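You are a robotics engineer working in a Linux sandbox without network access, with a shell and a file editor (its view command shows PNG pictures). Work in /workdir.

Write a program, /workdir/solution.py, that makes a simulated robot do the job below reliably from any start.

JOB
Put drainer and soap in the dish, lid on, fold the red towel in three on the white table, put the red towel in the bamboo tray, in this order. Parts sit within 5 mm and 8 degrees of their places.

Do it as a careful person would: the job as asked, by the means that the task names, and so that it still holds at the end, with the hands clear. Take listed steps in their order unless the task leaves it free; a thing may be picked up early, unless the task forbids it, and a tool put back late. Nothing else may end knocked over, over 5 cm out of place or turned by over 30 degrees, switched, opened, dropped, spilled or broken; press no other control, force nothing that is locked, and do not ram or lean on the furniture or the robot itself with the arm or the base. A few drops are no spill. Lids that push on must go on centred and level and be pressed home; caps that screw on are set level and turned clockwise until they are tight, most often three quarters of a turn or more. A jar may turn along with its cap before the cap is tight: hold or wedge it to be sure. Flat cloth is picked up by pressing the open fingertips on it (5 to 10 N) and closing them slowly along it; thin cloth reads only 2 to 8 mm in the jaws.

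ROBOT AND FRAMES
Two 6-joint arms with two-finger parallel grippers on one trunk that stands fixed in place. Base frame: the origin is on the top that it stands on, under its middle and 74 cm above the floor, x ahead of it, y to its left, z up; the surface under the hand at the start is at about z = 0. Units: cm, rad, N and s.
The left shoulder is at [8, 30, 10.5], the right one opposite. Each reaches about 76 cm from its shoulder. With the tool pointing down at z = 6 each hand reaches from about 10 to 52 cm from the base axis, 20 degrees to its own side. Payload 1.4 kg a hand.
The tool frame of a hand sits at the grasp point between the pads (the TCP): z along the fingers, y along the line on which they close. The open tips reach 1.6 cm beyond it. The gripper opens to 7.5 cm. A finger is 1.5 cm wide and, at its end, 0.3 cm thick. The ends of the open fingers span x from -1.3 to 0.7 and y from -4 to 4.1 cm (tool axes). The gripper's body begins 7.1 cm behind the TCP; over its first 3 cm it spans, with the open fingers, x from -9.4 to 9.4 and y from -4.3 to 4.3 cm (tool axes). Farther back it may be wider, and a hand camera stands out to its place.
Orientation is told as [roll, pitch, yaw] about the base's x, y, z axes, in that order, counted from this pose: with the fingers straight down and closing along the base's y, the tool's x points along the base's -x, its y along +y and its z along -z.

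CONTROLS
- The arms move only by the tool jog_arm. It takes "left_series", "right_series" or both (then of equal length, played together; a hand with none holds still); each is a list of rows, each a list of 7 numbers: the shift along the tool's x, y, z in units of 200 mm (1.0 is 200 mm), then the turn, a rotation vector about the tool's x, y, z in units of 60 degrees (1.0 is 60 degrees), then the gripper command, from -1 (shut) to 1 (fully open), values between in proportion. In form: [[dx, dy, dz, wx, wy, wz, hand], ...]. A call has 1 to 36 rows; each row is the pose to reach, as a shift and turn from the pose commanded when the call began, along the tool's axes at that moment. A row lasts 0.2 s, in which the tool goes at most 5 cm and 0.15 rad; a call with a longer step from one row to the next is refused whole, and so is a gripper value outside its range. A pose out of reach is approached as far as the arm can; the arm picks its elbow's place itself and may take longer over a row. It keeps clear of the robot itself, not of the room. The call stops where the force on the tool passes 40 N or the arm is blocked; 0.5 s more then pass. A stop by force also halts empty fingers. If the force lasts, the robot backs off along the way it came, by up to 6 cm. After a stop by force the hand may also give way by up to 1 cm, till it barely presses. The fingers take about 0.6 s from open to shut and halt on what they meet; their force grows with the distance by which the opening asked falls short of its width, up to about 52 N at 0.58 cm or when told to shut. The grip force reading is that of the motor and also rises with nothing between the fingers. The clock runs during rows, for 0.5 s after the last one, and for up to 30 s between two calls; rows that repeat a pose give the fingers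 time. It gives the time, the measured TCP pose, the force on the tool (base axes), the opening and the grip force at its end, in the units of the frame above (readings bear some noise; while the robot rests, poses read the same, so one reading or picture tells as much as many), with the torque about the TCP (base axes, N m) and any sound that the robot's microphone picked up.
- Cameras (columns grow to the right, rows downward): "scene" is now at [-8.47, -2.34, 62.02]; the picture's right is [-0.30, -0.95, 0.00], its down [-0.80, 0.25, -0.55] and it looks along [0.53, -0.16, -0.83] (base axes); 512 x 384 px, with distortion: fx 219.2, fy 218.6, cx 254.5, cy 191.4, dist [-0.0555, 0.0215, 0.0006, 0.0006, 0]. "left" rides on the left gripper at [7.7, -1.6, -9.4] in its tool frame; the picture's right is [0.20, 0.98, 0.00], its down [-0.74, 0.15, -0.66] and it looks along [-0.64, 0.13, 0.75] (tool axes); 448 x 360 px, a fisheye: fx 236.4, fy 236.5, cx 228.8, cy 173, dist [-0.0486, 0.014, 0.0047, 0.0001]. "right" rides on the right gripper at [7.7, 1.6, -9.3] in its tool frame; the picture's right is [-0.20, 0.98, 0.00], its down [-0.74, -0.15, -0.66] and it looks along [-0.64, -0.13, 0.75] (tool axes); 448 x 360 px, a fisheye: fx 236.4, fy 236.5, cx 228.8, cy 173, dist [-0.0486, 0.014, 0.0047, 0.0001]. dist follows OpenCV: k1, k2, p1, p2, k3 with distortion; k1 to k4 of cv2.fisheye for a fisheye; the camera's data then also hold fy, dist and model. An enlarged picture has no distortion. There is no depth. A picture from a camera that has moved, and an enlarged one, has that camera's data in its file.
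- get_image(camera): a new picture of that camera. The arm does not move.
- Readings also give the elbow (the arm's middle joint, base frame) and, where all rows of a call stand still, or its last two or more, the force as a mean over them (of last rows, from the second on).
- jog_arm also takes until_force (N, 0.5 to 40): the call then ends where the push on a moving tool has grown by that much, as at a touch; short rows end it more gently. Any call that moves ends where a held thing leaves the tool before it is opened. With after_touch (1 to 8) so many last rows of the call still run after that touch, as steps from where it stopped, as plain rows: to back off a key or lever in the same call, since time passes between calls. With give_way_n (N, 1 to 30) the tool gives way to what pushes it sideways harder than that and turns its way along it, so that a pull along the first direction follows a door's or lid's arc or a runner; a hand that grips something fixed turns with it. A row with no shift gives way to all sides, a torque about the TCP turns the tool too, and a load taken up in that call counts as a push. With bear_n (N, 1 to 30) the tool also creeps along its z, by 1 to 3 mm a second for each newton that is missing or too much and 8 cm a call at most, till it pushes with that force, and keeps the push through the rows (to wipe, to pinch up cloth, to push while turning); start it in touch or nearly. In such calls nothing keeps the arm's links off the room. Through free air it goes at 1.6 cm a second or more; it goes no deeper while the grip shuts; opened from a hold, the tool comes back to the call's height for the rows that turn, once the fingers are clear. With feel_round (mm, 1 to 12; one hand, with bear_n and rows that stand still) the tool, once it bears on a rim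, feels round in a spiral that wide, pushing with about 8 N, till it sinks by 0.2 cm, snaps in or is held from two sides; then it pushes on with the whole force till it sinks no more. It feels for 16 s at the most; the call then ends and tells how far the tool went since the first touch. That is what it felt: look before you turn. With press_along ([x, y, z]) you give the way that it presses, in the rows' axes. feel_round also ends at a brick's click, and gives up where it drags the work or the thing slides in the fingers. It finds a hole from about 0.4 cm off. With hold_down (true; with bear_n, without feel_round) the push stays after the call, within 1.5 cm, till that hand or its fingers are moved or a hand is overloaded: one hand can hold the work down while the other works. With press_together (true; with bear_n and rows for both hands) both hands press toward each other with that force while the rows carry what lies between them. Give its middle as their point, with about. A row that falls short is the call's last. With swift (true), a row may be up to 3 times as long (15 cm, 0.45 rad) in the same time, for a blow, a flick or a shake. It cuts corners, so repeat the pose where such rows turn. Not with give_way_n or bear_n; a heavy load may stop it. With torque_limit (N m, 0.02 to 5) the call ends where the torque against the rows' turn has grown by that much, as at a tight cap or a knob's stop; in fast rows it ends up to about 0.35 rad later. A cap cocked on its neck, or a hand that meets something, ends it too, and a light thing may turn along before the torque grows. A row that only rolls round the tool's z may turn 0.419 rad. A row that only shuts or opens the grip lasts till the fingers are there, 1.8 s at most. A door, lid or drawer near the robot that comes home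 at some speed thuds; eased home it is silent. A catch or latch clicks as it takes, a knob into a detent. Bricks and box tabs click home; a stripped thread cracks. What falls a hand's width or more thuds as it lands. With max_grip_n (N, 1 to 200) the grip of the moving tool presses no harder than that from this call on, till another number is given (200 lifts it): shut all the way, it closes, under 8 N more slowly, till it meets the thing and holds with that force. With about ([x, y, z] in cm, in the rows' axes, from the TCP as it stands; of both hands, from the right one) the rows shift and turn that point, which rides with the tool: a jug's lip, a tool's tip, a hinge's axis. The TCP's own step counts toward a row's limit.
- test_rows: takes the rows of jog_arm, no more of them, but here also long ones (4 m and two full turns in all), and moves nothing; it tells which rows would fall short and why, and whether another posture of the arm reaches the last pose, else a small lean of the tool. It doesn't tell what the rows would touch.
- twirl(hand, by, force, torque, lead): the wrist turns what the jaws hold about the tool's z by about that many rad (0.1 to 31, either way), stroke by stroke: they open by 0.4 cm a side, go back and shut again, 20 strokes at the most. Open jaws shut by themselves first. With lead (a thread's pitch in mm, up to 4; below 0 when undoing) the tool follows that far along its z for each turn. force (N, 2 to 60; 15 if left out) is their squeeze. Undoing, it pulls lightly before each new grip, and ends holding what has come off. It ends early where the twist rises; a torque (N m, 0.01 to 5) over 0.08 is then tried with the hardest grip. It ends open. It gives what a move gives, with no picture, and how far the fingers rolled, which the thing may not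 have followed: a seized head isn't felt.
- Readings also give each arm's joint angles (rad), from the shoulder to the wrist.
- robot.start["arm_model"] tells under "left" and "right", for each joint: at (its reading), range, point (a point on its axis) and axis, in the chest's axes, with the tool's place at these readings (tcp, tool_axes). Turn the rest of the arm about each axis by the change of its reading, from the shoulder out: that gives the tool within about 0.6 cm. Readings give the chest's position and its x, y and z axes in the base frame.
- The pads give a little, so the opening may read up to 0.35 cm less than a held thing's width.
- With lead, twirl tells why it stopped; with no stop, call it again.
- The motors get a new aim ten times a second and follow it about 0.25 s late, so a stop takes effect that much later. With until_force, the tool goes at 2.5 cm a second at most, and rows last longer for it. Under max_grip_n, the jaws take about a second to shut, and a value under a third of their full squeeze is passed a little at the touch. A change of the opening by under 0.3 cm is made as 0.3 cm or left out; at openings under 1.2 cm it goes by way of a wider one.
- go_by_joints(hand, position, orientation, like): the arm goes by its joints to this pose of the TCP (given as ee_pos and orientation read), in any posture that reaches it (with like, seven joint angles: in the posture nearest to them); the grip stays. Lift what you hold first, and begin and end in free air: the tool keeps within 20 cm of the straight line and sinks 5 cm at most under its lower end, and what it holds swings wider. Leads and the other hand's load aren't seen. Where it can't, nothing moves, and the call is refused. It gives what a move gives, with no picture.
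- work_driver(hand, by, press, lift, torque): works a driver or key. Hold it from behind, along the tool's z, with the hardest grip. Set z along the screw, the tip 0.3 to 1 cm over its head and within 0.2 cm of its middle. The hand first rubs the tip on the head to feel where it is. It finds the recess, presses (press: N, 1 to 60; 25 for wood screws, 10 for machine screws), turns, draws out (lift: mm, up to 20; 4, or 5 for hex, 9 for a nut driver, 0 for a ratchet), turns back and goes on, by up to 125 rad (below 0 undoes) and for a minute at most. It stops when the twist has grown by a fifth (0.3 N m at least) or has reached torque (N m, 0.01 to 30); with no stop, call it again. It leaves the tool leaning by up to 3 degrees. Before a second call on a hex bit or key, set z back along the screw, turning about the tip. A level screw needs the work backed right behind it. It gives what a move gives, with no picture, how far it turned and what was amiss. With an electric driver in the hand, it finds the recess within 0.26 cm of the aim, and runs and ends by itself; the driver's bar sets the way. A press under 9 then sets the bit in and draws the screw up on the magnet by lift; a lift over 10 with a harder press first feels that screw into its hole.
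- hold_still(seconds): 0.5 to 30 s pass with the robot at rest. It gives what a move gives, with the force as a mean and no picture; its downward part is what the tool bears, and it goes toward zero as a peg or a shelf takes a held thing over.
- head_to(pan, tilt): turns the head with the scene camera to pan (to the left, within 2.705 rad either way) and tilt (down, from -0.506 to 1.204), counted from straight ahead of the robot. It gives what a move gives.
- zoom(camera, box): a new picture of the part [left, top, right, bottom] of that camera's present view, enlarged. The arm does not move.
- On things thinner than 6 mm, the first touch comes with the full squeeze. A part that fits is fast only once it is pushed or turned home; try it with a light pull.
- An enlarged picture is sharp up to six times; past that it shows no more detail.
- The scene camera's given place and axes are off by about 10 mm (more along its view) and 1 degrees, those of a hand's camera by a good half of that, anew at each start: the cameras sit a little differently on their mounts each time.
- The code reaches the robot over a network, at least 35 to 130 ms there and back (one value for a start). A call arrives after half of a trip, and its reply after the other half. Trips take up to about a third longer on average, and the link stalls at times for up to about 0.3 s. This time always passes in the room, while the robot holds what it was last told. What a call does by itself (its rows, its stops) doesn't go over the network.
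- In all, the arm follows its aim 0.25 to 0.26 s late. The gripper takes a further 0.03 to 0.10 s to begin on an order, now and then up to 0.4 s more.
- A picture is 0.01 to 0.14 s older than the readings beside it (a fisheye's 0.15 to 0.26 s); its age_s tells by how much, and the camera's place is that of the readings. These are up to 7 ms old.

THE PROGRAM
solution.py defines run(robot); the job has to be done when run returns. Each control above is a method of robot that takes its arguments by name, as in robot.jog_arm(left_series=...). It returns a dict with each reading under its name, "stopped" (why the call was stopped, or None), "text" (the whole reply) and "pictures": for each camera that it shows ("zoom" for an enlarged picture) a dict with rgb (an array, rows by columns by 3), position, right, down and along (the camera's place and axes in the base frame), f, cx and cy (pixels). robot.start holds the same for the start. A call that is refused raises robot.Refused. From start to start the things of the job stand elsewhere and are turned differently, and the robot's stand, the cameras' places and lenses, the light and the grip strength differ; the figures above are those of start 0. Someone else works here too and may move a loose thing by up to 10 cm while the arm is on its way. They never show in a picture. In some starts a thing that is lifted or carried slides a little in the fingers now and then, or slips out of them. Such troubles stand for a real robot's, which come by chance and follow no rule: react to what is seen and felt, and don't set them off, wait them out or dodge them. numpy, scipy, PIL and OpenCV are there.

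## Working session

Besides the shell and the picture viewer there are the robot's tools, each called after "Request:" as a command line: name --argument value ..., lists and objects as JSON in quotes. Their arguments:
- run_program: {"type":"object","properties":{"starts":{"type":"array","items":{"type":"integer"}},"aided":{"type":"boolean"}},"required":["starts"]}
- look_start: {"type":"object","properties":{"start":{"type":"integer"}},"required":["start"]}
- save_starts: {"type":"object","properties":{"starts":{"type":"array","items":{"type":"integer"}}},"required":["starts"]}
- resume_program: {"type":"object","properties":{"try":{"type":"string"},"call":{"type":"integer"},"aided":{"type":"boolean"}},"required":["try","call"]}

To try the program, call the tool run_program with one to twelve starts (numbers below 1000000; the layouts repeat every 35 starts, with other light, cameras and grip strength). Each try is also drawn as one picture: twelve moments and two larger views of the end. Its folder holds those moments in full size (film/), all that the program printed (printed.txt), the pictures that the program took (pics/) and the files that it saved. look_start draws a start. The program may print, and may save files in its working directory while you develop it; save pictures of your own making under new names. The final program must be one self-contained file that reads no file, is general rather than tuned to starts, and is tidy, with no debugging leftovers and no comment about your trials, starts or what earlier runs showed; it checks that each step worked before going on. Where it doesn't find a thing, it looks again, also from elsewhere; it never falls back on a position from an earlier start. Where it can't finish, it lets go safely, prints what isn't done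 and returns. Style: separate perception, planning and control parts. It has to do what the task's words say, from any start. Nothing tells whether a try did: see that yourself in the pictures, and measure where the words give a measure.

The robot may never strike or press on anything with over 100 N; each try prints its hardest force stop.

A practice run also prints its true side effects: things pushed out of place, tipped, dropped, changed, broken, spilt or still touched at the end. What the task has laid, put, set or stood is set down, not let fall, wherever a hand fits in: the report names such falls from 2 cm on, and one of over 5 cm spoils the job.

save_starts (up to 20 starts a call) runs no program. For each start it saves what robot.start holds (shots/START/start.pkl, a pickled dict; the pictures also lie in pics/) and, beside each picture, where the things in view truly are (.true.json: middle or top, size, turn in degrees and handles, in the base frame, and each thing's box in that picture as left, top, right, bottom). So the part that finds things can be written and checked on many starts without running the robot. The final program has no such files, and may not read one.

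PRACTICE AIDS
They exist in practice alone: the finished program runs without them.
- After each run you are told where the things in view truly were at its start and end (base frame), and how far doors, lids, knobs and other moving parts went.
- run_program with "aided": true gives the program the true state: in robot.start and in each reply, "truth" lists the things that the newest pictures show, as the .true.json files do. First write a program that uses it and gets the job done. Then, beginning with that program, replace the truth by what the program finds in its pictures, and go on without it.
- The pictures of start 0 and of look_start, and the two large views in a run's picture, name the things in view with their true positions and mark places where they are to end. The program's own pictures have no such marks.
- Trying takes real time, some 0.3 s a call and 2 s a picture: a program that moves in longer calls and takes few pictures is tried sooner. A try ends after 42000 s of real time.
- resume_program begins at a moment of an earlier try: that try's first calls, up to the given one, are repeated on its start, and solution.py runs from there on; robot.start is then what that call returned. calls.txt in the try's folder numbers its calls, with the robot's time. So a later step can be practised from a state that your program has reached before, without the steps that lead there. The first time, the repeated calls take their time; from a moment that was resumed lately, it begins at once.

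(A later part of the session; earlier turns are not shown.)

```bash
cd /workdir && cat dev/src/62_job_towel.py
```

```text
# ======================================================================================================================
# The job: the towel
# ======================================================================================================================

class Sliding:
    """Slides the tray about by its rim, and back to where it stood."""

    def __init__(self, workplace):
        self.place, self.arms, self.eyes, self.scene = workplace, workplace.arms, workplace.eyes, workplace.scene
        self.home = None

    def slide(self, hand, grip, poses):
        if self.home is None:
            self.home = berth_of(poses[0])
        note('slide', hand, grip[0], np.arccos(-grip[1][2, 2]), berth_of(poses[0]), berth_of(poses[-1]))
        try:
            self.grip_and_pull(hand, grip, poses)
        except Failed:
            self.scene.failed_grips.append(grip[0])
            raise

    def grip_and_pull(self, hand, grip, poses):
        self.place.travel(hand, reaching(hand, raised(compose(poses[0], grip), HOVER + 1), 0.3), OPEN)
        offset = find_rim(self.eyes.look(hand), poses[0], tip_of(grip))
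        position, rot = compose(poses[0], grip)
        for height in (2.2, 0.0):
            self.arms.settle({hand: (position + offset + height * UP, rot, RIM_OPENING)}, shift=0.8)
        self.arms.set_jaws([hand], 0.0, max_grip_n=200)
        try:
            self.pull(hand, offset, poses)
        finally:
            self.arms.go({hand: self.arms.pose(hand)})
            self.arms.set_jaws([hand], RIM_OPENING)
            self.arms.go({hand: within_reach(hand, raised(self.arms.pose(hand), HOVER + 1))}, shift=1.5)

    def pull(self, hand, offset, poses):
        """Takes the tray along these poses, the held side just off the table; the readings are off by `offset`."""
        grip = compose(inverted((poses[0][0] + offset, poses[0][1])), self.arms.pose(hand))
        note('rim', self.arms.width(hand), grip[0])
        if abs(self.arms.width(hand) - RIM_WIDTH) > 0.5:
            raise Failed("the fingers did not close on the tray's rim")
        path = [compose((pose[0] + offset + 0.5 * UP, pose[1]), grip) for pose in poses]
        played = self.arms.track({hand: [within_reach(hand, pose) for pose in path]}, shift=2.0, turn=0.07, ease=True)
        self.scene.poses[TRAY] = poses[-1]
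        if not played:
            raise Failed("the tray has slipped or caught")
        self.arms.insist(hand, within_reach(hand, raised(path[-1], -0.3)))
        note('slid', self.arms.pose(hand)[0] - path[-1][0], rotation_vector(self.arms.pose(hand)[1] @ path[-1][1].T), self.arms.width(hand), self.arms.reading[hand + '_wrist_force'])
        self.arms.settle({hand: raised(path[-1], -0.5)})

    def astray(self):
        """How far the tray is from where it stood; a turn counts as much as it shifts the tray's ends."""
        if self.home is None:
            return 0.0
        change = way_to(self.scene, self.home)
        note('tray off', change[:2], np.degrees(change[2]))
        return max(distance(change, (0, 0)), abs(change[2]) * TRAY.half[0])

    def put_back(self):
        for good_enough in (1.5, 2.0, 2.5, 3.0, 3.5, 3.5, np.inf):
            self.place.survey((TRAY,))
            slide = self.astray() > good_enough and slide_to(self.scene, self.home)
            if not slide:
                break
            with suppress(Failed):
                self.slide(*slide)
        if self.astray() > 4.0:
            raise Failed("the tray does not stand where it stood")


class Folding:
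    """Spreads the towel, folds it in three and lays it in the tray."""

    def __init__(self, workplace, sliding):
        self.place, self.arms, self.eyes, self.scene = workplace, workplace.arms, workplace.eyes, workplace.scene
        self.sliding = sliding
        self.hold, self.yaw = None, 0.0  # how the hands hold the towel, and abreast of which heading
        self.dropped = []  # where they last let go of it
        self.folded = None  # once it is folded: the heading toward its lowest edge
        self.head = None  # where the head's camera saw it from
        self.doubted = False  # whether a hand's camera has just failed to find it

    def run(self):
        """Looks at the towel and does whatever it needs next, until it lies folded in the tray."""
        setbacks = 0
        for _ in range(40):
            try:
                towel = self.look()
                if self.stowed(towel):
                    return
                self.advance(towel, setbacks)
                setbacks = 0
            except Failed as reason:
                note('failed', reason)
                setbacks += 1
                self.let_go()
        raise Failed("the towel does not lie folded in the tray")

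    def stowed(self, towel):
        return self.folded is not None and towel.outside(self.scene.poses[TRAY]) < 0.15 and towel.is_stack(leeway=1.5)

    def advance(self, towel, setbacks):
        """Does the next step. After several setbacks in a row, it turns to other ways than the best one."""
        on_table = towel.outside(self.scene.poses[TRAY]) > 0.9
        if self.folded is not None and towel.is_stack() and on_table and setbacks < 5:
            return self.stow(towel)
        slide = on_table and setbacks < 2 and plan_clearing(self.scene)
        if slide:
            return self.sliding.slide(*slide)
        moves, self.folded = list(itertools.islice(self.options(towel), max(setbacks % 5, 1))), None
        if not moves:
            raise Failed("the towel's corners are out of reach")
        return self.fold(moves[-1]) if moves[-1].stroke is FOLD else self.spread(moves[-1])

    def options(self, towel):
        """Ways to go on, the best first. A towel that has been lifted before is least tangled where it hung lowest."""
        loose = [corner for corner in towel.corners if distance_from(self.dropped, corner.tip) > 12]
        yield from plan_folds(towel, self.scene)
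        yield from plan_spreads(towel.likely_edges(loose), self.scene)
        yield from plan_spreads(towel.straight_sides(self.dropped), self.scene, slack=2.0)
        yield from plan_tugs(loose, self.scene)
        yield from plan_spreads(towel.open_edges(), self.scene)
        yield from plan_tugs(towel.corners, self.scene)

    def look(self):
        self.scene.poses = {shape: self.scene.poses[shape] for shape in (TRAY, LID)}
        self.place.survey((), (TRAY, LID))
        self.scene.poses[DISH] = standing(self.scene.poses[LID][0], yaw_of(self.scene.poses[LID]))
        if len(self.scene.cloth) < 10:
            raise Failed("the towel is nowhere to be seen")
        middle = (self.scene.cloth.min(0) + self.scene.cloth.max(0)) / 2
        view = self.eyes.enlarge("scene", self.eyes.look("scene"), middle + (self.scene.cloth - middle) * 1.35)
        towel, self.head = Towel(view, middle), view.position
        keep_towel(view, towel)
        return towel

    def spread(self, move):
        self.take(move)
        self.stroke(move.site, move.stroke)
        self.release(0.0)

    def lower_edge(self, site, reach):
        marks = at_height(at_site(site, *every((-reach - 5, reach + 5), (-reach - 14, reach + 14)).T), 0.0)
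        return lower_edge(self.eyes.enlarge("scene", self.eyes.look("scene"), marks), site, reach)

    def fold(self, move):
        """Lets the hanging towel's lower edge settle on the table, then lays the rest to and fro over it."""
        self.take(move)
        edge = self.touch_down(move.site)
        self.stroke(edge, FIRST_LAYER, ZIGZAG)
        settled = self.lower_edge(edge, 3.0)
        self.stroke(edge if settled is None else settled, ZIGZAG)
        self.folded = self.yaw + np.pi
        self.release(0.5)

    def touch_down(self, site):
        """Gives the site where the lower edge lands. Tries again if it lies crooked, or badly for the next step."""
        aim = site
        for tries_left in (3, 2, 1, 0):
            self.stroke(aim, TOUCH_DOWN, FIRST_LAYER + ZIGZAG)
            edge = self.lower_edge(aim, 7.0)
            if edge is not None:
                planned, actual = cost_after_fold(self.scene, np.array([site, edge]), 0.5)
                note('touch down', planned, actual)
                if actual < planned + 3 or tries_left < 2:
                    return edge
                aim = aim + 0.6 * (site - edge)
        raise Failed("the towel's lower edge does not lie straight")

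    def stow(self, towel):
        """Lays the folded towel in the tray or, if that is out of reach, fetches it."""
        middle, along, _, width = towel.box()
        across = self.folded + wrap(along + np.pi / 2 - self.folded, np.pi)
        move, slide = plan_stow(np.array([*middle, across, width - 0.5]), self.scene)
        if slide:
            return self.sliding.slide(*slide)
        self.take(move)
        self.hold.half = -distance(*(tip_of(self.arms.pose(hand)) for hand in HANDS)) / 2
        self.stroke(move.site, LAY_IN)
        self.release(0.5, 6.0)

    def take(self, move):
        """Pinches the cloth up with each hand; a hand that comes up empty, or misses a layer, tries again."""
        pinches, hands = dict(move.pinches), list(move.pinches)
        for hand, pinch in pinches.items():
            note('pinch', hand, pinch.spot, np.arccos(-pinch.rot[2, 2]), pinch.cost)
            self.place.travel(hand, inverse(hand, *hover_pose(hand, pinch, CLOTH_HOVER)), OPEN)
        self.hold, self.yaw = move.hold, move.yaw
        for tries_left in range(4 if move.stroke is LAY_IN else 2, -1, -1):
            pinches.update(self.pinch_up({hand: pinches[hand] for hand in hands}))
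            hands = [hand for hand, pinch in pinches.items()
                     if self.arms.width(hand) < (pinch.nip if tries_left else AT_EDGE).thickness]
            if not hands and tries_left and move.stroke is LAY_IN:
                hands = self.layers_missed(pinches)
            if not hands:
                self.doubted = False
                return
        raise Failed("the fingers get no hold of the towel")

    def pinch_up(self, pinches):
        """Aims, presses, shuts and lifts; gives the pinches as they were aimed."""
        self.arms.settle({hand: looking_pose(hand, pinch) for hand, pinch in pinches.items()})
        pinches = {hand: self.aimed(hand, pinch) for hand, pinch in pinches.items()}
        self.press(pinches)
        note('pressed', {hand: (tip_of(self.arms.pose(hand)) - at_height(pinch.spot, 0), self.arms.reading[hand + '_wrist_force']) for hand, pinch in pinches.items()})
        self.arms.set_jaws(pinches, 0.0)
        self.hold_at(pinches, 1.0, LIFTED)
        note('lifted', {hand: self.arms.width(hand) for hand in pinches})
        keep_hands(self.eyes, pinches, 'lifted')
        return pinches

    def hold_at(self, pinches, *heights):
        self.arms.follow({hand: [holding_pose(hand, pinch, height) for height in heights]
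                          for hand, pinch in pinches.items()}, shift=2.5)
        for hand in pinches:
            self.arms.check_aim(hand)

    def layers_missed(self, pinches):
        """Looks under the folded towel's lifted edge. Gives the hands that have left a layer lying; these let go."""
        self.hold_at(pinches, CLOTH_HOVER)
        tips = {hand: tip_of(self.arms.pose(hand)) for hand in pinches}
        marks = [at_height(square_grid(tip[:2], 8, 8), 0.0) for tip in tips.values()]
        view = self.eyes.enlarge("scene", self.eyes.look("scene"), marks)
        keep_under(view, tips, pinches)
        missed = {hand: pinch for hand, pinch in pinches.items() if left_lying(view, tips[hand], pinch.outward)}
        note('missed', list(missed), tips)
        if missed:
            self.hold_at(pinches, LAID)
            self.arms.set_jaws(missed, AT_STACK.opening)
            self.hold_at(missed, LIFTED + 1)
        return list(missed)

    def aimed(self, hand, pinch):
        """The pinch, moved to where the hand's own camera shows its place on the cloth.

        The outer finger may hide an edge; the hand then looks again from farther out.
        """
        tip, score = self.sighted(hand, pinch)
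        if score < 0.65 and not pinch.corner.juts:
            self.arms.settle({hand: looking_pose(hand, pinch.shifted(2.5 * direction(pinch.outward)))})
            tip, score = self.sighted(hand, pinch)
        doubtful, sure = (0.45, 0.75) if pinch.corner.juts else (0.35, 0.35)
        if score < doubtful and not self.doubted:
            self.doubted = True
            raise Failed("the towel is not where it was seen")
        return pinch if score < sure else pinch.shifted(tip - pinch.corner.tip)

    def sighted(self, hand, pinch):
        """Where the hand's camera shows the pinch's corner or point of an edge, and how clearly (0 to 1)."""
        view, corner, inward = self.eyes.look(hand), pinch.corner, pinch.outward + np.pi
        if corner.juts:
            tip, _, score = find_corner(view, corner.tip, corner.inward, reach=3.0 + pinch.nip.rise / 3)
            note('flat', hand, tip - corner.tip)
            tip = seen_twice(tip, view.position, corner.tip, self.head, pinch.nip.rise)
        else:
            guess = clear_of_ends(view, corner.tip, inward) if pinch.nip is AT_STACK else corner.tip
            tip, score = find_edge(view, guess, inward)
        note('aimed', hand, tip - corner.tip, score)
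        return tip, score

    def press(self, pinches):
        """Sets the open fingers on the cloth; at a stack, the outer one slides under its edge before they press."""
        paths = {}
        for hand, pinch in pinches.items():
            above = self.arms.overshoot(hand, hover_pose(hand, pinch, pinch.nip.height + 1.2))
            touching = within_reach(hand, raised(above, -1.2))
            force = 4.0 if pinch.nip.slide else pinch.nip.press
            paths[hand] = [above, above, touching, pressing(hand, touching, force)]
        self.arms.follow(paths, shift=1.1, max_grip_n=200)
        goals = {hand: slid_under(hand, pinch, self.arms.pose(hand))
                 for hand, pinch in pinches.items() if pinch.nip.slide}
        if goals:
            self.arms.settle(goals, shift=0.8)
            for hand, goal in goals.items():
                self.arms.coax(hand, goal, -direction(pinches[hand].outward))
            self.arms.go({hand: pressing(hand, self.arms.aim[hand], pinches[hand].nip.press) for hand in goals})

    def stroke(self, site, legs, later=()):
        """Plays the legs of a stroke at a site, in postures from which the later ones can follow."""
        paths = plan_stroke(self.hold, self.arms.aim, self.yaw, site, [*legs, *later], rigid_things(self.scene))
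        if paths is None:
            raise Failed("the arms cannot lay the towel there")
        self.yaw = site[2]
        for leg in paths[:len(legs)]:
            played = self.arms.track(leg, shift=4.0, ease=True)
            keep_scene(self.eyes, site, 'leg')
            if not played or min(map(self.arms.width, leg)) < AT_EDGE.thickness:
                raise Failed("the towel has slipped or caught")

    def release(self, ahead, opening=5.0):
        """Opens the fingers while moving on by this share of the opening, so that none drags the cloth; lifts them."""
        hands, self.hold = list(self.hold.grips), None
        if any(self.arms.opening[hand] == 0 and self.arms.width(hand) > AT_EDGE.thickness for hand in hands):
            self.dropped = [tip_of(self.arms.pose(hand)) for hand in hands]
        ways = {hand: withdrawal(hand, self.arms.aim[hand], self.yaw, ahead * opening, rigid_things(self.scene))
                for hand in hands}
        self.arms.follow({hand: [(*pose, opening) for pose in way] for hand, way in ways.items()})
        keep_hands(self.eyes, hands, 'released')

    def let_go(self):
        """After a mishap: lays down whatever the fingers still hold, as flat as it will go."""
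        if self.hold is None:
            return
        if self.hold.half < 0:
            self.hold, self.yaw = self.hold.turned_round(), wrap(self.yaw + np.pi)
        for rank in RANKS:
            tips = np.array([tip_of(self.arms.pose(hand)) for hand in self.hold.grips])
            if tips[:, 2].max() < 8:
                break
            slack = replace(self.hold, half=0.4 * distance(tips[0], tips[-1]), hanging=LOOSE, landing=LOOSE)
            site = spread_sites(self.scene)[rank]
            for leg in plan_stroke(slack, self.arms.aim, self.yaw, site, SPREAD, rigid_things(self.scene)) or ():
                self.yaw = site[2]
                if not self.arms.follow(leg, shift=4.0, ease=True):
                    break
        self.release(0.0)
```

```bash
cd /workdir && cat dev/src/56_plan_tray.py dev/src/45_towel.py
```

```text
# ======================================================================================================================
# Planning: the tray
# ======================================================================================================================
# Only two hands keep the folded towel flat, and one of them can't reach the tray where it stands. So the tray is slid
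# to a berth, which is a site that heads across it toward the robot, and is slid back with the towel in it.

STACK_HALF = np.array([9.0, 15.5])
BERTH_HALF = TRAY.half[::-1]
SQUARE = np.array([point for point in square_grid((0, 0), 1, 0.25).reshape(-1, 2)
                   if np.abs(point).max() == 1 or not np.any(point % 0.5)])
SLIDING_COST = 1.5
RIM_OPENING, RIM_HOLD = 3.2, 1.55
RIM = np.array([(x, side * RIM_HALF[1], 0.0) for side in (-1, 1) for x in np.linspace(-14, 14, 9)] +
               [(side * RIM_HALF[0], y, np.pi / 2) for side in (-1, 1) for y in np.linspace(-8, 8, 5)])


def tray_room(scene, sites):
    """For each berth, the tray's gap to the robot and other rigid things; it may jut out over the table's edge."""
    points = at_site(sites[:, None], *(SQUARE * BERTH_HALF).T)
    things = rigid_things(scene, (TRAY,)).gap(at_height(points, -20.0), np.zeros(len(SQUARE)))
    return np.minimum(things, np.minimum(body_gap(points) - 1.5, table_margin(scene.table, points) + 6).min(-1))


def stack_gap(stacks, sites):
    """For each site of the folded towel and each berth, the gap between towel and tray."""
    offsets = at_site(stacks[:, None, None], *(SQUARE * STACK_HALF).T) - sites[:, None, :2]
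    along = direction(sites[:, None, 2])
    beyond = np.abs(np.stack([(offsets * along).sum(-1), (offsets * normal(along)).sum(-1)], -1)) - BERTH_HALF
    return (np.linalg.norm(hinge(beyond), axis=-1) + np.minimum(beyond.max(-1), 0)).min(-1)


def berth_of(tray):
    return np.append(tray[0][:2], yaw_of(tray) + np.pi / 2)


def way_to(scene, sites):
    """The shift and turn that take the tray to a berth, or to each of an array of them."""
    change = sites - berth_of(scene.poses[TRAY])
    return at_height(change, wrap(change[..., 2], np.pi))


def berths(scene, most):
    """At most so many berths that both hands can reach, and what it costs to slide the tray there."""
    now = berth_of(scene.poses[TRAY])
    changes = every(range(-54, 55, 3), range(-54, 55, 3), np.radians(range(-84, 85, 12)))
    sites, cost = now + changes, distance(changes, (0, 0)) / 30 + np.abs(changes[:, 2]) + SLIDING_COST * changes.any(1)
    to_robot = heading(sites) + np.pi
    sites[:, 2] = to_robot + wrap(sites[:, 2] - to_robot, np.pi)
    reach = np.max([distance(at_site(sites, LAY_IN[0][0][0], SIDE[hand] * CARRY_HALF), arm_base(hand))
                    for hand in HANDS], 0)
    near = (reach < np.where(cost > 0, 71, 74)) & (reach > 50 * (cost > 0))
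    sites, cost, reach = sites[near], cost[near], reach[near]
    room = np.where(cost > 0, tray_room(scene, sites), 5.0)
    room_halfway = tray_room(scene, sites - way_to(scene, sites) / 2)
    cost += 0.08 * hinge(reach - 62) + 0.3 * hinge(3.5 - room) + 0.2 * hinge(-room_halfway)
    sites, cost = sites[room > 1.5], cost[room > 1.5]
    ranks = np.unique((np.linspace(0, 1, most, endpoint=False) ** 1.5 * len(cost)).astype(int))[:len(cost)]
    return sites[np.argsort(cost)[ranks]], np.sort(cost)[ranks]


def stow_costs(scene, stacks, spare, half=CARRY_HALF):
    """The berths, and for each site of the folded towel and each of them how awkward it is to stow it that way."""
    sites, cost = berths(scene, 500 if len(stacks) > 2 else 4000)
    gap = stack_gap(stacks, sites) - spare - 1.2 * (cost >= SLIDING_COST)
    gap_halfway = stack_gap(stacks, sites - way_to(scene, sites) / 2)
    cost = cost + 0.2 * hinge(2.5 - gap) + 1.5 * hinge(1 - gap) + 0.3 * hinge(-gap_halfway)
    for hand in HANDS:
        spots = at_site(stacks, STACK_HALF[0] - AT_STACK.depth, SIDE[hand] * half)
        take = pinch_costs(hand, spots, stacks[:, 2], AT_STACK, rigid_things(scene, (TRAY,)))[1]
        lay = np.stack([laying_strain(hand, sites, half, grip) for grip in tool_axes(FLIPS)], -1)
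        cost += (take.reshape(len(stacks), 1, len(FLIPS), -1).min(-1) + lay).min(-1)
    return sites, cost


def cost_after_fold(scene, sites, spare):
    """For each site of the towel's lowest edge, how awkward it is to stow the towel once it is folded there."""
    stacks = np.column_stack([at_site(sites, STACK_HALF[0] - 0.5, 0), sites[:, 2] + np.pi])
    return stow_costs(scene, stacks, spare)[1].min(1)


def laying_strain(hand, sites, half, grips):
    return (strain(hand, sites, [LAY_IN[0][0], LAY_IN[1][0]], half, grips, HANGING) +
            strain(hand, sites, LAY_IN[1][-1:], half, grips, REACHING))


def tray_path(scene, berth, stack=None):
    """Berths along a free way from where the tray is to this one, or None."""
    now, change, shares = berth_of(scene.poses[TRAY]), way_to(scene, berth), np.linspace(0, 1, 13)[:, None]
    for wanted, bulge, lag in itertools.product((2.0, 1.0), (0, 2, -2, 4, -4, 8, -8, 12, -12), (0, 0.3, -0.3)):
        detour = np.append(bulge * direction(heading(change) + np.pi / 2), lag)
        path = now + shares * change + np.sin(np.pi * shares) * detour
        room = np.minimum(tray_room(scene, path), np.inf if stack is None else stack_gap(stack[None], path)[0] + 0.5)
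        if room.min() >= min(room[0], room[-1], wanted) - 0.3:
            return path
    return None


def plan_slide(scene, path):
    """The hand, its grip on the rim and the tray's poses as far along the path as that grip takes it; or None."""
    spots, yaws, tilts = (np.array(column) for column in zip(*itertools.product(RIM, (0, np.pi), TILTS)))
    rots = tool_axes(spots[:, 2] + yaws, tilts)
    tcps, obstacles = tcp_for(at_height(spots, RIM_HOLD), rots), rigid_things(scene, (TRAY,))
    poses = [standing(site, yaw_of(scene.poses[TRAY]) + site[2] - path[0, 2]) for site in path]
    cloth = distance(placed(at_height(spots, 0.0), poses[0])[:, None], scene.cloth).min(1, initial=10.0)
    failures, options = sum(distance(tcps, failed) < 3.0 for failed in scene.failed_grips), []
    for hand in HANDS:
        cost = 2 * tilts ** 2 + 0.05 * distance(spots, (0, 0)) + 0.3 * hinge(4 - cloth) + 3 * failures
        cost[obstacles.clearance(hand, compose(raised(poses[0], HOVER), (tcps, rots)), OPEN, 0.02) < 1] = np.inf
        worst = np.zeros(len(cost))
        for count, pose in enumerate(poses, 1):
            tools = compose(pose, (tcps, rots))
            gaps = obstacles.clearance(hand, tools, RIM_OPENING)
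            tight = 4 * hinge(0.3 - pose_room(hand, *tools)) + 1.5 * falls_short(hand, tools, 1.5, 1.0)
            worst = np.maximum(worst, np.where(gaps > 1.5, tight + 2 * hinge(3 - gaps), np.inf))
            best, rest = (cost + worst).argmin(), len(poses) - count
            total = cost[best] + worst[best] + 2 * (rest > 0) + 0.3 * rest
            if count > 4 and np.isfinite(total):
                options.append((total, hand, (tcps[best], rots[best]), poses[:count]))
    return min(options, key=lambda option: option[0])[1:] if options else None


def slide_to(scene, berth, stack=None):
    path = tray_path(scene, berth, stack)
    return None if path is None else plan_slide(scene, path)


def plan_clearing(scene):
    """A slide that takes the tray away from where the towel is best spread; None if there is little to gain."""
    others = {shape: pose for shape, pose in scene.poses.items() if shape is not TRAY}
    site = spread_sites(replace(scene, poses=others))[0]
    changes = every(range(-20, 21, 2), range(-20, 21, 2), np.radians(range(-24, 25, 12)))
    sites, now = berth_of(scene.poses[TRAY]) + changes, len(changes) // 2
    gap = stack_gap(np.array([[*at_site(site, ahead, 0), site[2]] for ahead in (-5, -19)]), sites).min(0)
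    room = tray_room(scene, sites)
    cost = distance(changes, (0, 0)) / 10 + 1.5 * np.abs(changes[:, 2]) + hinge(8 - gap)
    cost += 2 * hinge(min(room[now], 4) - room)
    best = np.argsort(cost)[:60:6]
    return first_found(slide_to(scene, site) for site in sites[best[cost[best] < cost[now] - 3]])


def plan_stow(stack, scene):
    """Lifts the folded towel by the long edge that its site heads to and lays it in the tray.

    The stack's fourth number is its width. Gives the move and, if the tray has to come to its site first, the slide.
    """
    plan = first_found(stow_by(stack, scene, CARRY_HALF + change) for change in (0.0, -1.5, 1.5, 3.0))
    if plan is None:
        raise Failed("the hands cannot bring towel and tray together")
    return plan


def stow_by(stack, scene, half):
    """The same with the left hand so far to the left of the stack's middle and the other opposite; or None."""
    sites, costs = stow_costs(scene, stack[None, :3], 0.0, half)
    spots = {hand: Corner(at_site(stack, stack[3] / 2, SIDE[hand] * half), stack[2] + np.pi, juts=False)
             for hand in HANDS}
    for index in np.argsort(costs[0])[:20]:
        site, slide = sites[index], None
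        if costs[0, index] > 12:
            break
        if np.abs(way_to(scene, site)).max() > 1e-6:
            slide = slide_to(scene, site, stack[:3])
            if not slide:
                continue
        then = replace(scene, poses={**scene.poses, TRAY: standing(site, site[2] + np.pi / 2)})
        pinches = best_pair(*(ranked_pinches(hand, spots[hand], 0, AT_STACK, rigid_things(scene, (TRAY,)),
                                             later=partial(laying_strain, hand, site[None], half)) for hand in HANDS))
        if not pinches:
            continue
        hold = Hold(grips_of(pinches), half, HANGING, REACHING, most_twist=0.65)
        for move in first_workable(then, pinches, stack[2], hold, [site], LAY_IN):
            note('stow', half, costs[0, index], site, [np.arccos(-p.rot[2, 2]) for p in pinches.values()])
            return move, slide
    return None


# ======================================================================================================================
# Perception: the towel
# ======================================================================================================================

CLOTH = 0.3
WIDTH, LENGTH = 30.0, 45.3


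def cloth_map(view, grid, height):
    """For points of a level plane: 1 where the picture shows the towel, -1 where something bright, else 0."""
    red = colour_mask(view.rgb, "red")
    brightness = view.rgb.max(-1)
    limit = np.where(ndimage.maximum_filter(view.hidden | np.zeros_like(red), 41), 0.3, 0.15)
    unknown = ndimage.binary_dilation(~red & (brightness < limit * np.percentile(brightness, 90)), iterations=1)
    signs = np.where(red, 1.0, np.where(unknown, 0.0, -1.0)).astype(np.float32)
    points = at_height(grid, height)
    return sample(signs, view.project(points)) * view.sees(points).astype(np.float32)


def find_corner(view, guess, inward, height=CLOTH, reach=3.0):
    """The towel's corner near a guess: its tip, the heading that halves it and how well a wedge fits there (0 to 1)."""
    radius = 3.2

    def best_wedge(centre, reach, step, middles, spreads):
        grid, offsets = square_grid(centre, reach + radius, step), square_grid((0, 0), radius, step)
        signs, out = cloth_map(view, grid, height), np.linalg.norm(offsets, axis=-1)
        fits = []
        for middle, spread in itertools.product(middles, spreads):
            beyond = np.abs(wrap(heading(offsets) - middle)) - spread
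            band = (out < radius) & (out * np.sin(np.minimum(np.abs(beyond), np.pi / 2)) < 0.9)
            inside, outside = band & (beyond < 0), band & (beyond > 0)
            wedge = (inside / inside.sum() - outside / outside.sum()).astype(np.float32) / 2
            _, score, _, (column, row) = cv2.minMaxLoc(cv2.matchTemplate(signs, wedge, cv2.TM_CCORR))
            fits.append((grid[row + len(offsets) // 2, column + len(offsets) // 2], middle, score))
        return max(fits, key=lambda fit: fit[2])

    tip, middle, _ = best_wedge(guess, reach, 0.2, inward + np.radians(np.arange(-36, 37, 9)), np.radians([38, 45]))
    return best_wedge(tip, 0.6, 0.1, middle + np.radians([-6, -3, 0, 3, 6]), np.radians([36, 41, 45, 50]))


def distance_from(places, point):
    """How far a point is from the line between two places, or from one; without any, a towel's length."""
    return distance(np.linspace(places[0], places[-1], 9), point).min() if places else LENGTH


@dataclass
class Corner:
    """A point of the towel's outline. `inward` halves its angle; `quality` is 1 for a flat, square corner.

    One that does not jut out is a point of an edge that stands in for a corner.
    """
    tip: np.ndarray
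    inward: float
    quality: float = 1.0
    index: int = 0
    juts: bool = True


class Towel:
    """The lying towel as one picture shows it: its outline (anticlockwise, in even steps) and its corners."""

    STEP, GRAIN = 0.5, 0.25

    def __init__(self, view, near, height=CLOTH):
        grid = square_grid(near, 40, self.GRAIN)
        red = ndimage.binary_fill_holes(ndimage.binary_closing(cloth_map(view, grid, height) > 0, iterations=2))
        smooth = ndimage.binary_opening(red).astype(np.uint8)
        contours, _ = cv2.findContours(smooth, cv2.RETR_EXTERNAL, cv2.CHAIN_APPROX_NONE)
        contour = max(contours, key=cv2.contourArea, default=None)
        self.area = 0.0 if contour is None else cv2.contourArea(contour) * self.GRAIN ** 2
        if self.area < 60:
            raise Failed("the towel does not show")
        cells = ndimage.gaussian_filter1d(contour[::-1, 0].astype(float), 1.0, axis=0, mode="wrap")
        length = np.append(0, np.cumsum(np.linalg.norm(np.diff(cells, axis=0), axis=1))) * self.GRAIN
        cells = np.stack([np.interp(np.arange(0, length[-1], self.STEP), length, column) for column in cells.T], 1)
        self.outline = grid[0, 0] + cells * self.GRAIN
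        inner = ndimage.binary_erosion(red, iterations=3)
        shade = np.log(sample(view.rgb[..., 0].copy(), view.project(at_height(grid, height))) + 0.03)
        slope = ndimage.gaussian_gradient_magnitude(shade, 1.0) / self.GRAIN
        self.inside, self.creases = grid[inner], np.clip(slope[inner] / 0.3, 0, 1)
        self.corners = self.find_corners()

    def creased(self, points, reach):
        """How creased the cloth is within reach of these points, from 0 to 1."""
        near = distance(self.inside[:, None], np.reshape(points, (-1, 2))).min(1) < reach
        return self.creases[near].mean() if near.any() else 1.0

    def stretch(self, first, last):
        """The part of the outline that leads from one index to another."""
        return self.outline[(first + np.arange((last - first) % len(self.outline) + 1)) % len(self.outline)]

    def find_corners(self, span=8):
        ahead, behind = (unit(np.roll(self.outline, by, 0) - self.outline) for by in (-span, span))
        angle = (heading(behind) - heading(ahead)) % (2 * np.pi)
        corners = []
        for index in np.flatnonzero((angle == ndimage.minimum_filter1d(angle, 2 * span, mode="wrap")) & (angle < 2.5)):
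            sides = self.stretch(index + 2, index + span), self.stretch(index - span, index - 2)[::-1]
            first, second = (heading(side[-1] - side[0]) for side in sides)
            spread, tip = (second - first) % (2 * np.pi), self.outline[index]
            flaws = [(spread - np.pi / 2) / 0.7, (angle[index] - spread) / 0.6, self.creased(tip, 4.5) / 0.6]
            corners.append(Corner(tip, heading(ahead[index]) + angle[index] / 2, np.exp(-np.dot(flaws, flaws)), index))
        return corners

    def side_end(self, corner, way):
        """The other end of the straight side that leads from a corner anticlockwise (way 1) or clockwise (-1)."""
        points = self.outline[(corner.index + way * np.arange(1, len(self.outline) // 2)) % len(self.outline)]
        offsets = points - corner.tip
        count = np.append(np.tril(np.abs(normal(unit(offsets)) @ offsets.T)).max(1) > 1.8, True).argmax()
        ends = [other for other in self.corners if distance(points[count // 2:count], other.tip).min() < 0.1]
        last = max(count - 5, 0)
        on_edge = Corner(points[last], heading(offsets[last]) + way * 0.75 * np.pi, quality=0.0, juts=False)
        return max(ends, key=lambda end: distance(end.tip, corner.tip), default=on_edge)

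    def straight_sides(self, dropped):
        """Both ends of the straight sides of flat corners that may be part of a short edge, the likeliest first.

        A corner that lies far from where the towel was let go hung by a long edge, one that lies near by a short one.
        """
        rated = []
        for corner, way in itertools.product([corner for corner in self.corners if corner.quality > 0.75], (1, -1)):
            end = self.side_end(corner, way)
            length, away = distance(corner.tip, end.tip), distance_from(dropped, corner.tip)
            if 11 < length < WIDTH + 3:
                lengthwise = abs(away - distance_from(dropped, end.tip)) / length
                score = 3 * corner.quality + end.quality + length / WIDTH + 2 * (lengthwise - 0.4) * np.sign(13 - away)
                rated.append((score, *(corner, end)[::way]))
        return [pair for _, *pair in sorted(rated, key=lambda entry: -entry[0])]

    def likely_edges(self, corners):
        """Pairs of these corners that may be the two ends of a short edge, the likeliest first."""
        rated = []
        for first, second in itertools.permutations(corners, 2):
            edge, apart = self.stretch(first.index, second.index), distance(first.tip, second.tip)
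            if 13 < apart < WIDTH + 3 and len(edge) < len(self.outline) / 2:
                score = first.quality + second.quality + max(first.quality, second.quality) + 2 * apart / WIDTH
                score -= 2 * self.creased(edge[::4], 3.0) + max(len(edge) * self.STEP - WIDTH - 3, 0) / 6
                rated.append((score, first, second))
        return [pair for _, *pair in sorted(rated, key=lambda entry: -entry[0])]

    def open_edges(self):
        """The short edges that lie straight and flat with both their corners."""
        edges = []
        for first, second in self.likely_edges(self.corners):
            along = unit(second.tip - first.tip)
            dents = (self.stretch(first.index, second.index) - first.tip) @ normal(along)
            skews = wrap(np.array([first.inward, second.inward]) - heading(along) - np.radians([45, 135]))
            square = np.abs(skews).max() < 0.35 and min(first.quality, second.quality) > 0.6
            if square and dents.min() > -3.0 and dents.max() < 1.7 and distance(first.tip, second.tip) > WIDTH - 2.6:
                edges.append((first, second))
        return edges

    def box(self):
        """The least rectangle round the towel: its middle, the heading of its length, its length and its width."""
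        middle, size, degrees = cv2.minAreaRect(self.outline.astype(np.float32))
        return np.array(middle), np.radians(degrees) + (size[0] < size[1]) * np.pi / 2, max(size), min(size)

    def is_stack(self, leeway=1.0):
        _, _, length, width = self.box()
        flaws = (length - WIDTH - 1) / 3.5, (width - LENGTH / 3 - 2) / 3.5, (1 - self.area / (length * width)) / 0.17
        return np.abs(flaws).max() < leeway

    def outside(self, tray):
        """The share of the towel that lies outside the tray."""
        local = placed(at_height(self.inside, 0.0), inverted(tray))[:, :2]
        return np.any(np.abs(local) > TRAY.half, 1).mean()


def seen_twice(near, near_eye, far, far_eye, highest):
    """Where a point is that a near and a far camera place differently on the table, since it stands up from there."""
    near_slope, far_slope = ((place - eye[:2]) / eye[2] for place, eye in ((near, near_eye), (far, far_eye)))
    apart = near_slope - far_slope
    return near - near_slope * np.clip((near - far) @ apart / (apart @ apart + 0.16), 0, highest)


def cloth_profile(view, start, toward, distances):
    """At distances along a strip of the table, how much of it shows the towel: from -1 (none) to 1 (all)."""
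    points = at_site(np.append(start, toward), *np.meshgrid(distances, np.arange(-2, 2.1, 0.25)))
    signs = cloth_map(view, points, 0.5)
    return signs.sum(0) / (np.abs(signs).sum(0) + 1)


def clear_of_ends(view, point, inward):
    """The nearest point along the folded towel's edge that is not close to one of its ends."""
    along, shifts = inward + np.pi / 2, np.arange(-7, 7.1, 0.25)
    bare = cloth_profile(view, point + 5 * direction(inward), along, shifts) < -0.3
    cost = ndimage.uniform_filter1d(bare * 1.0, 25) + 0.03 * np.abs(shifts) + (np.abs(shifts) > 4)
    return point + shifts[cost.argmin()] * direction(along)


def find_edge(view, guess, inward):
    """The point of the towel's edge near a guess, and how clearly it shows (0 to 1)."""
    depths = np.arange(-4, 4.01, 0.1)
    rise = np.convolve(cloth_profile(view, guess, inward, depths), np.repeat([0.05, -0.05], 10), "valid")
    return guess + (depths[10 + rise.argmax()] - 0.05) * direction(inward), rise.max()


def left_lying(view, fingers, outward):
    """Whether a layer still lies on the table outside of fingers that have lifted the folded towel's edge."""
    note('under', cloth_profile(view, fingers[:2], outward, np.arange(-2, 5.1, 1)).astype(float))
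    return cloth_profile(view, fingers[:2], outward, np.arange(0.5, 2.6, 0.25)).mean() > 0.2


def lower_edge(view, site, reach):
    """The site of the edge that trails on the table under the hanging towel, or None if it does not lie straight."""
    found = [find_corner(view, at_site(site, 0, side * WIDTH / 2), site[2] - side * np.pi / 4, reach=reach)
             for side in SIDE.values()]
    (left, _, left_score), (right, _, right_score) = found
    note('lower edge', site, site_between(left, right), distance(left, right), left_score, right_score)
    straight = min(left_score, right_score) > 0.78 and abs(distance(left, right) - WIDTH + 0.5) < 2.2
    return site_between(left, right) if straight else None
```

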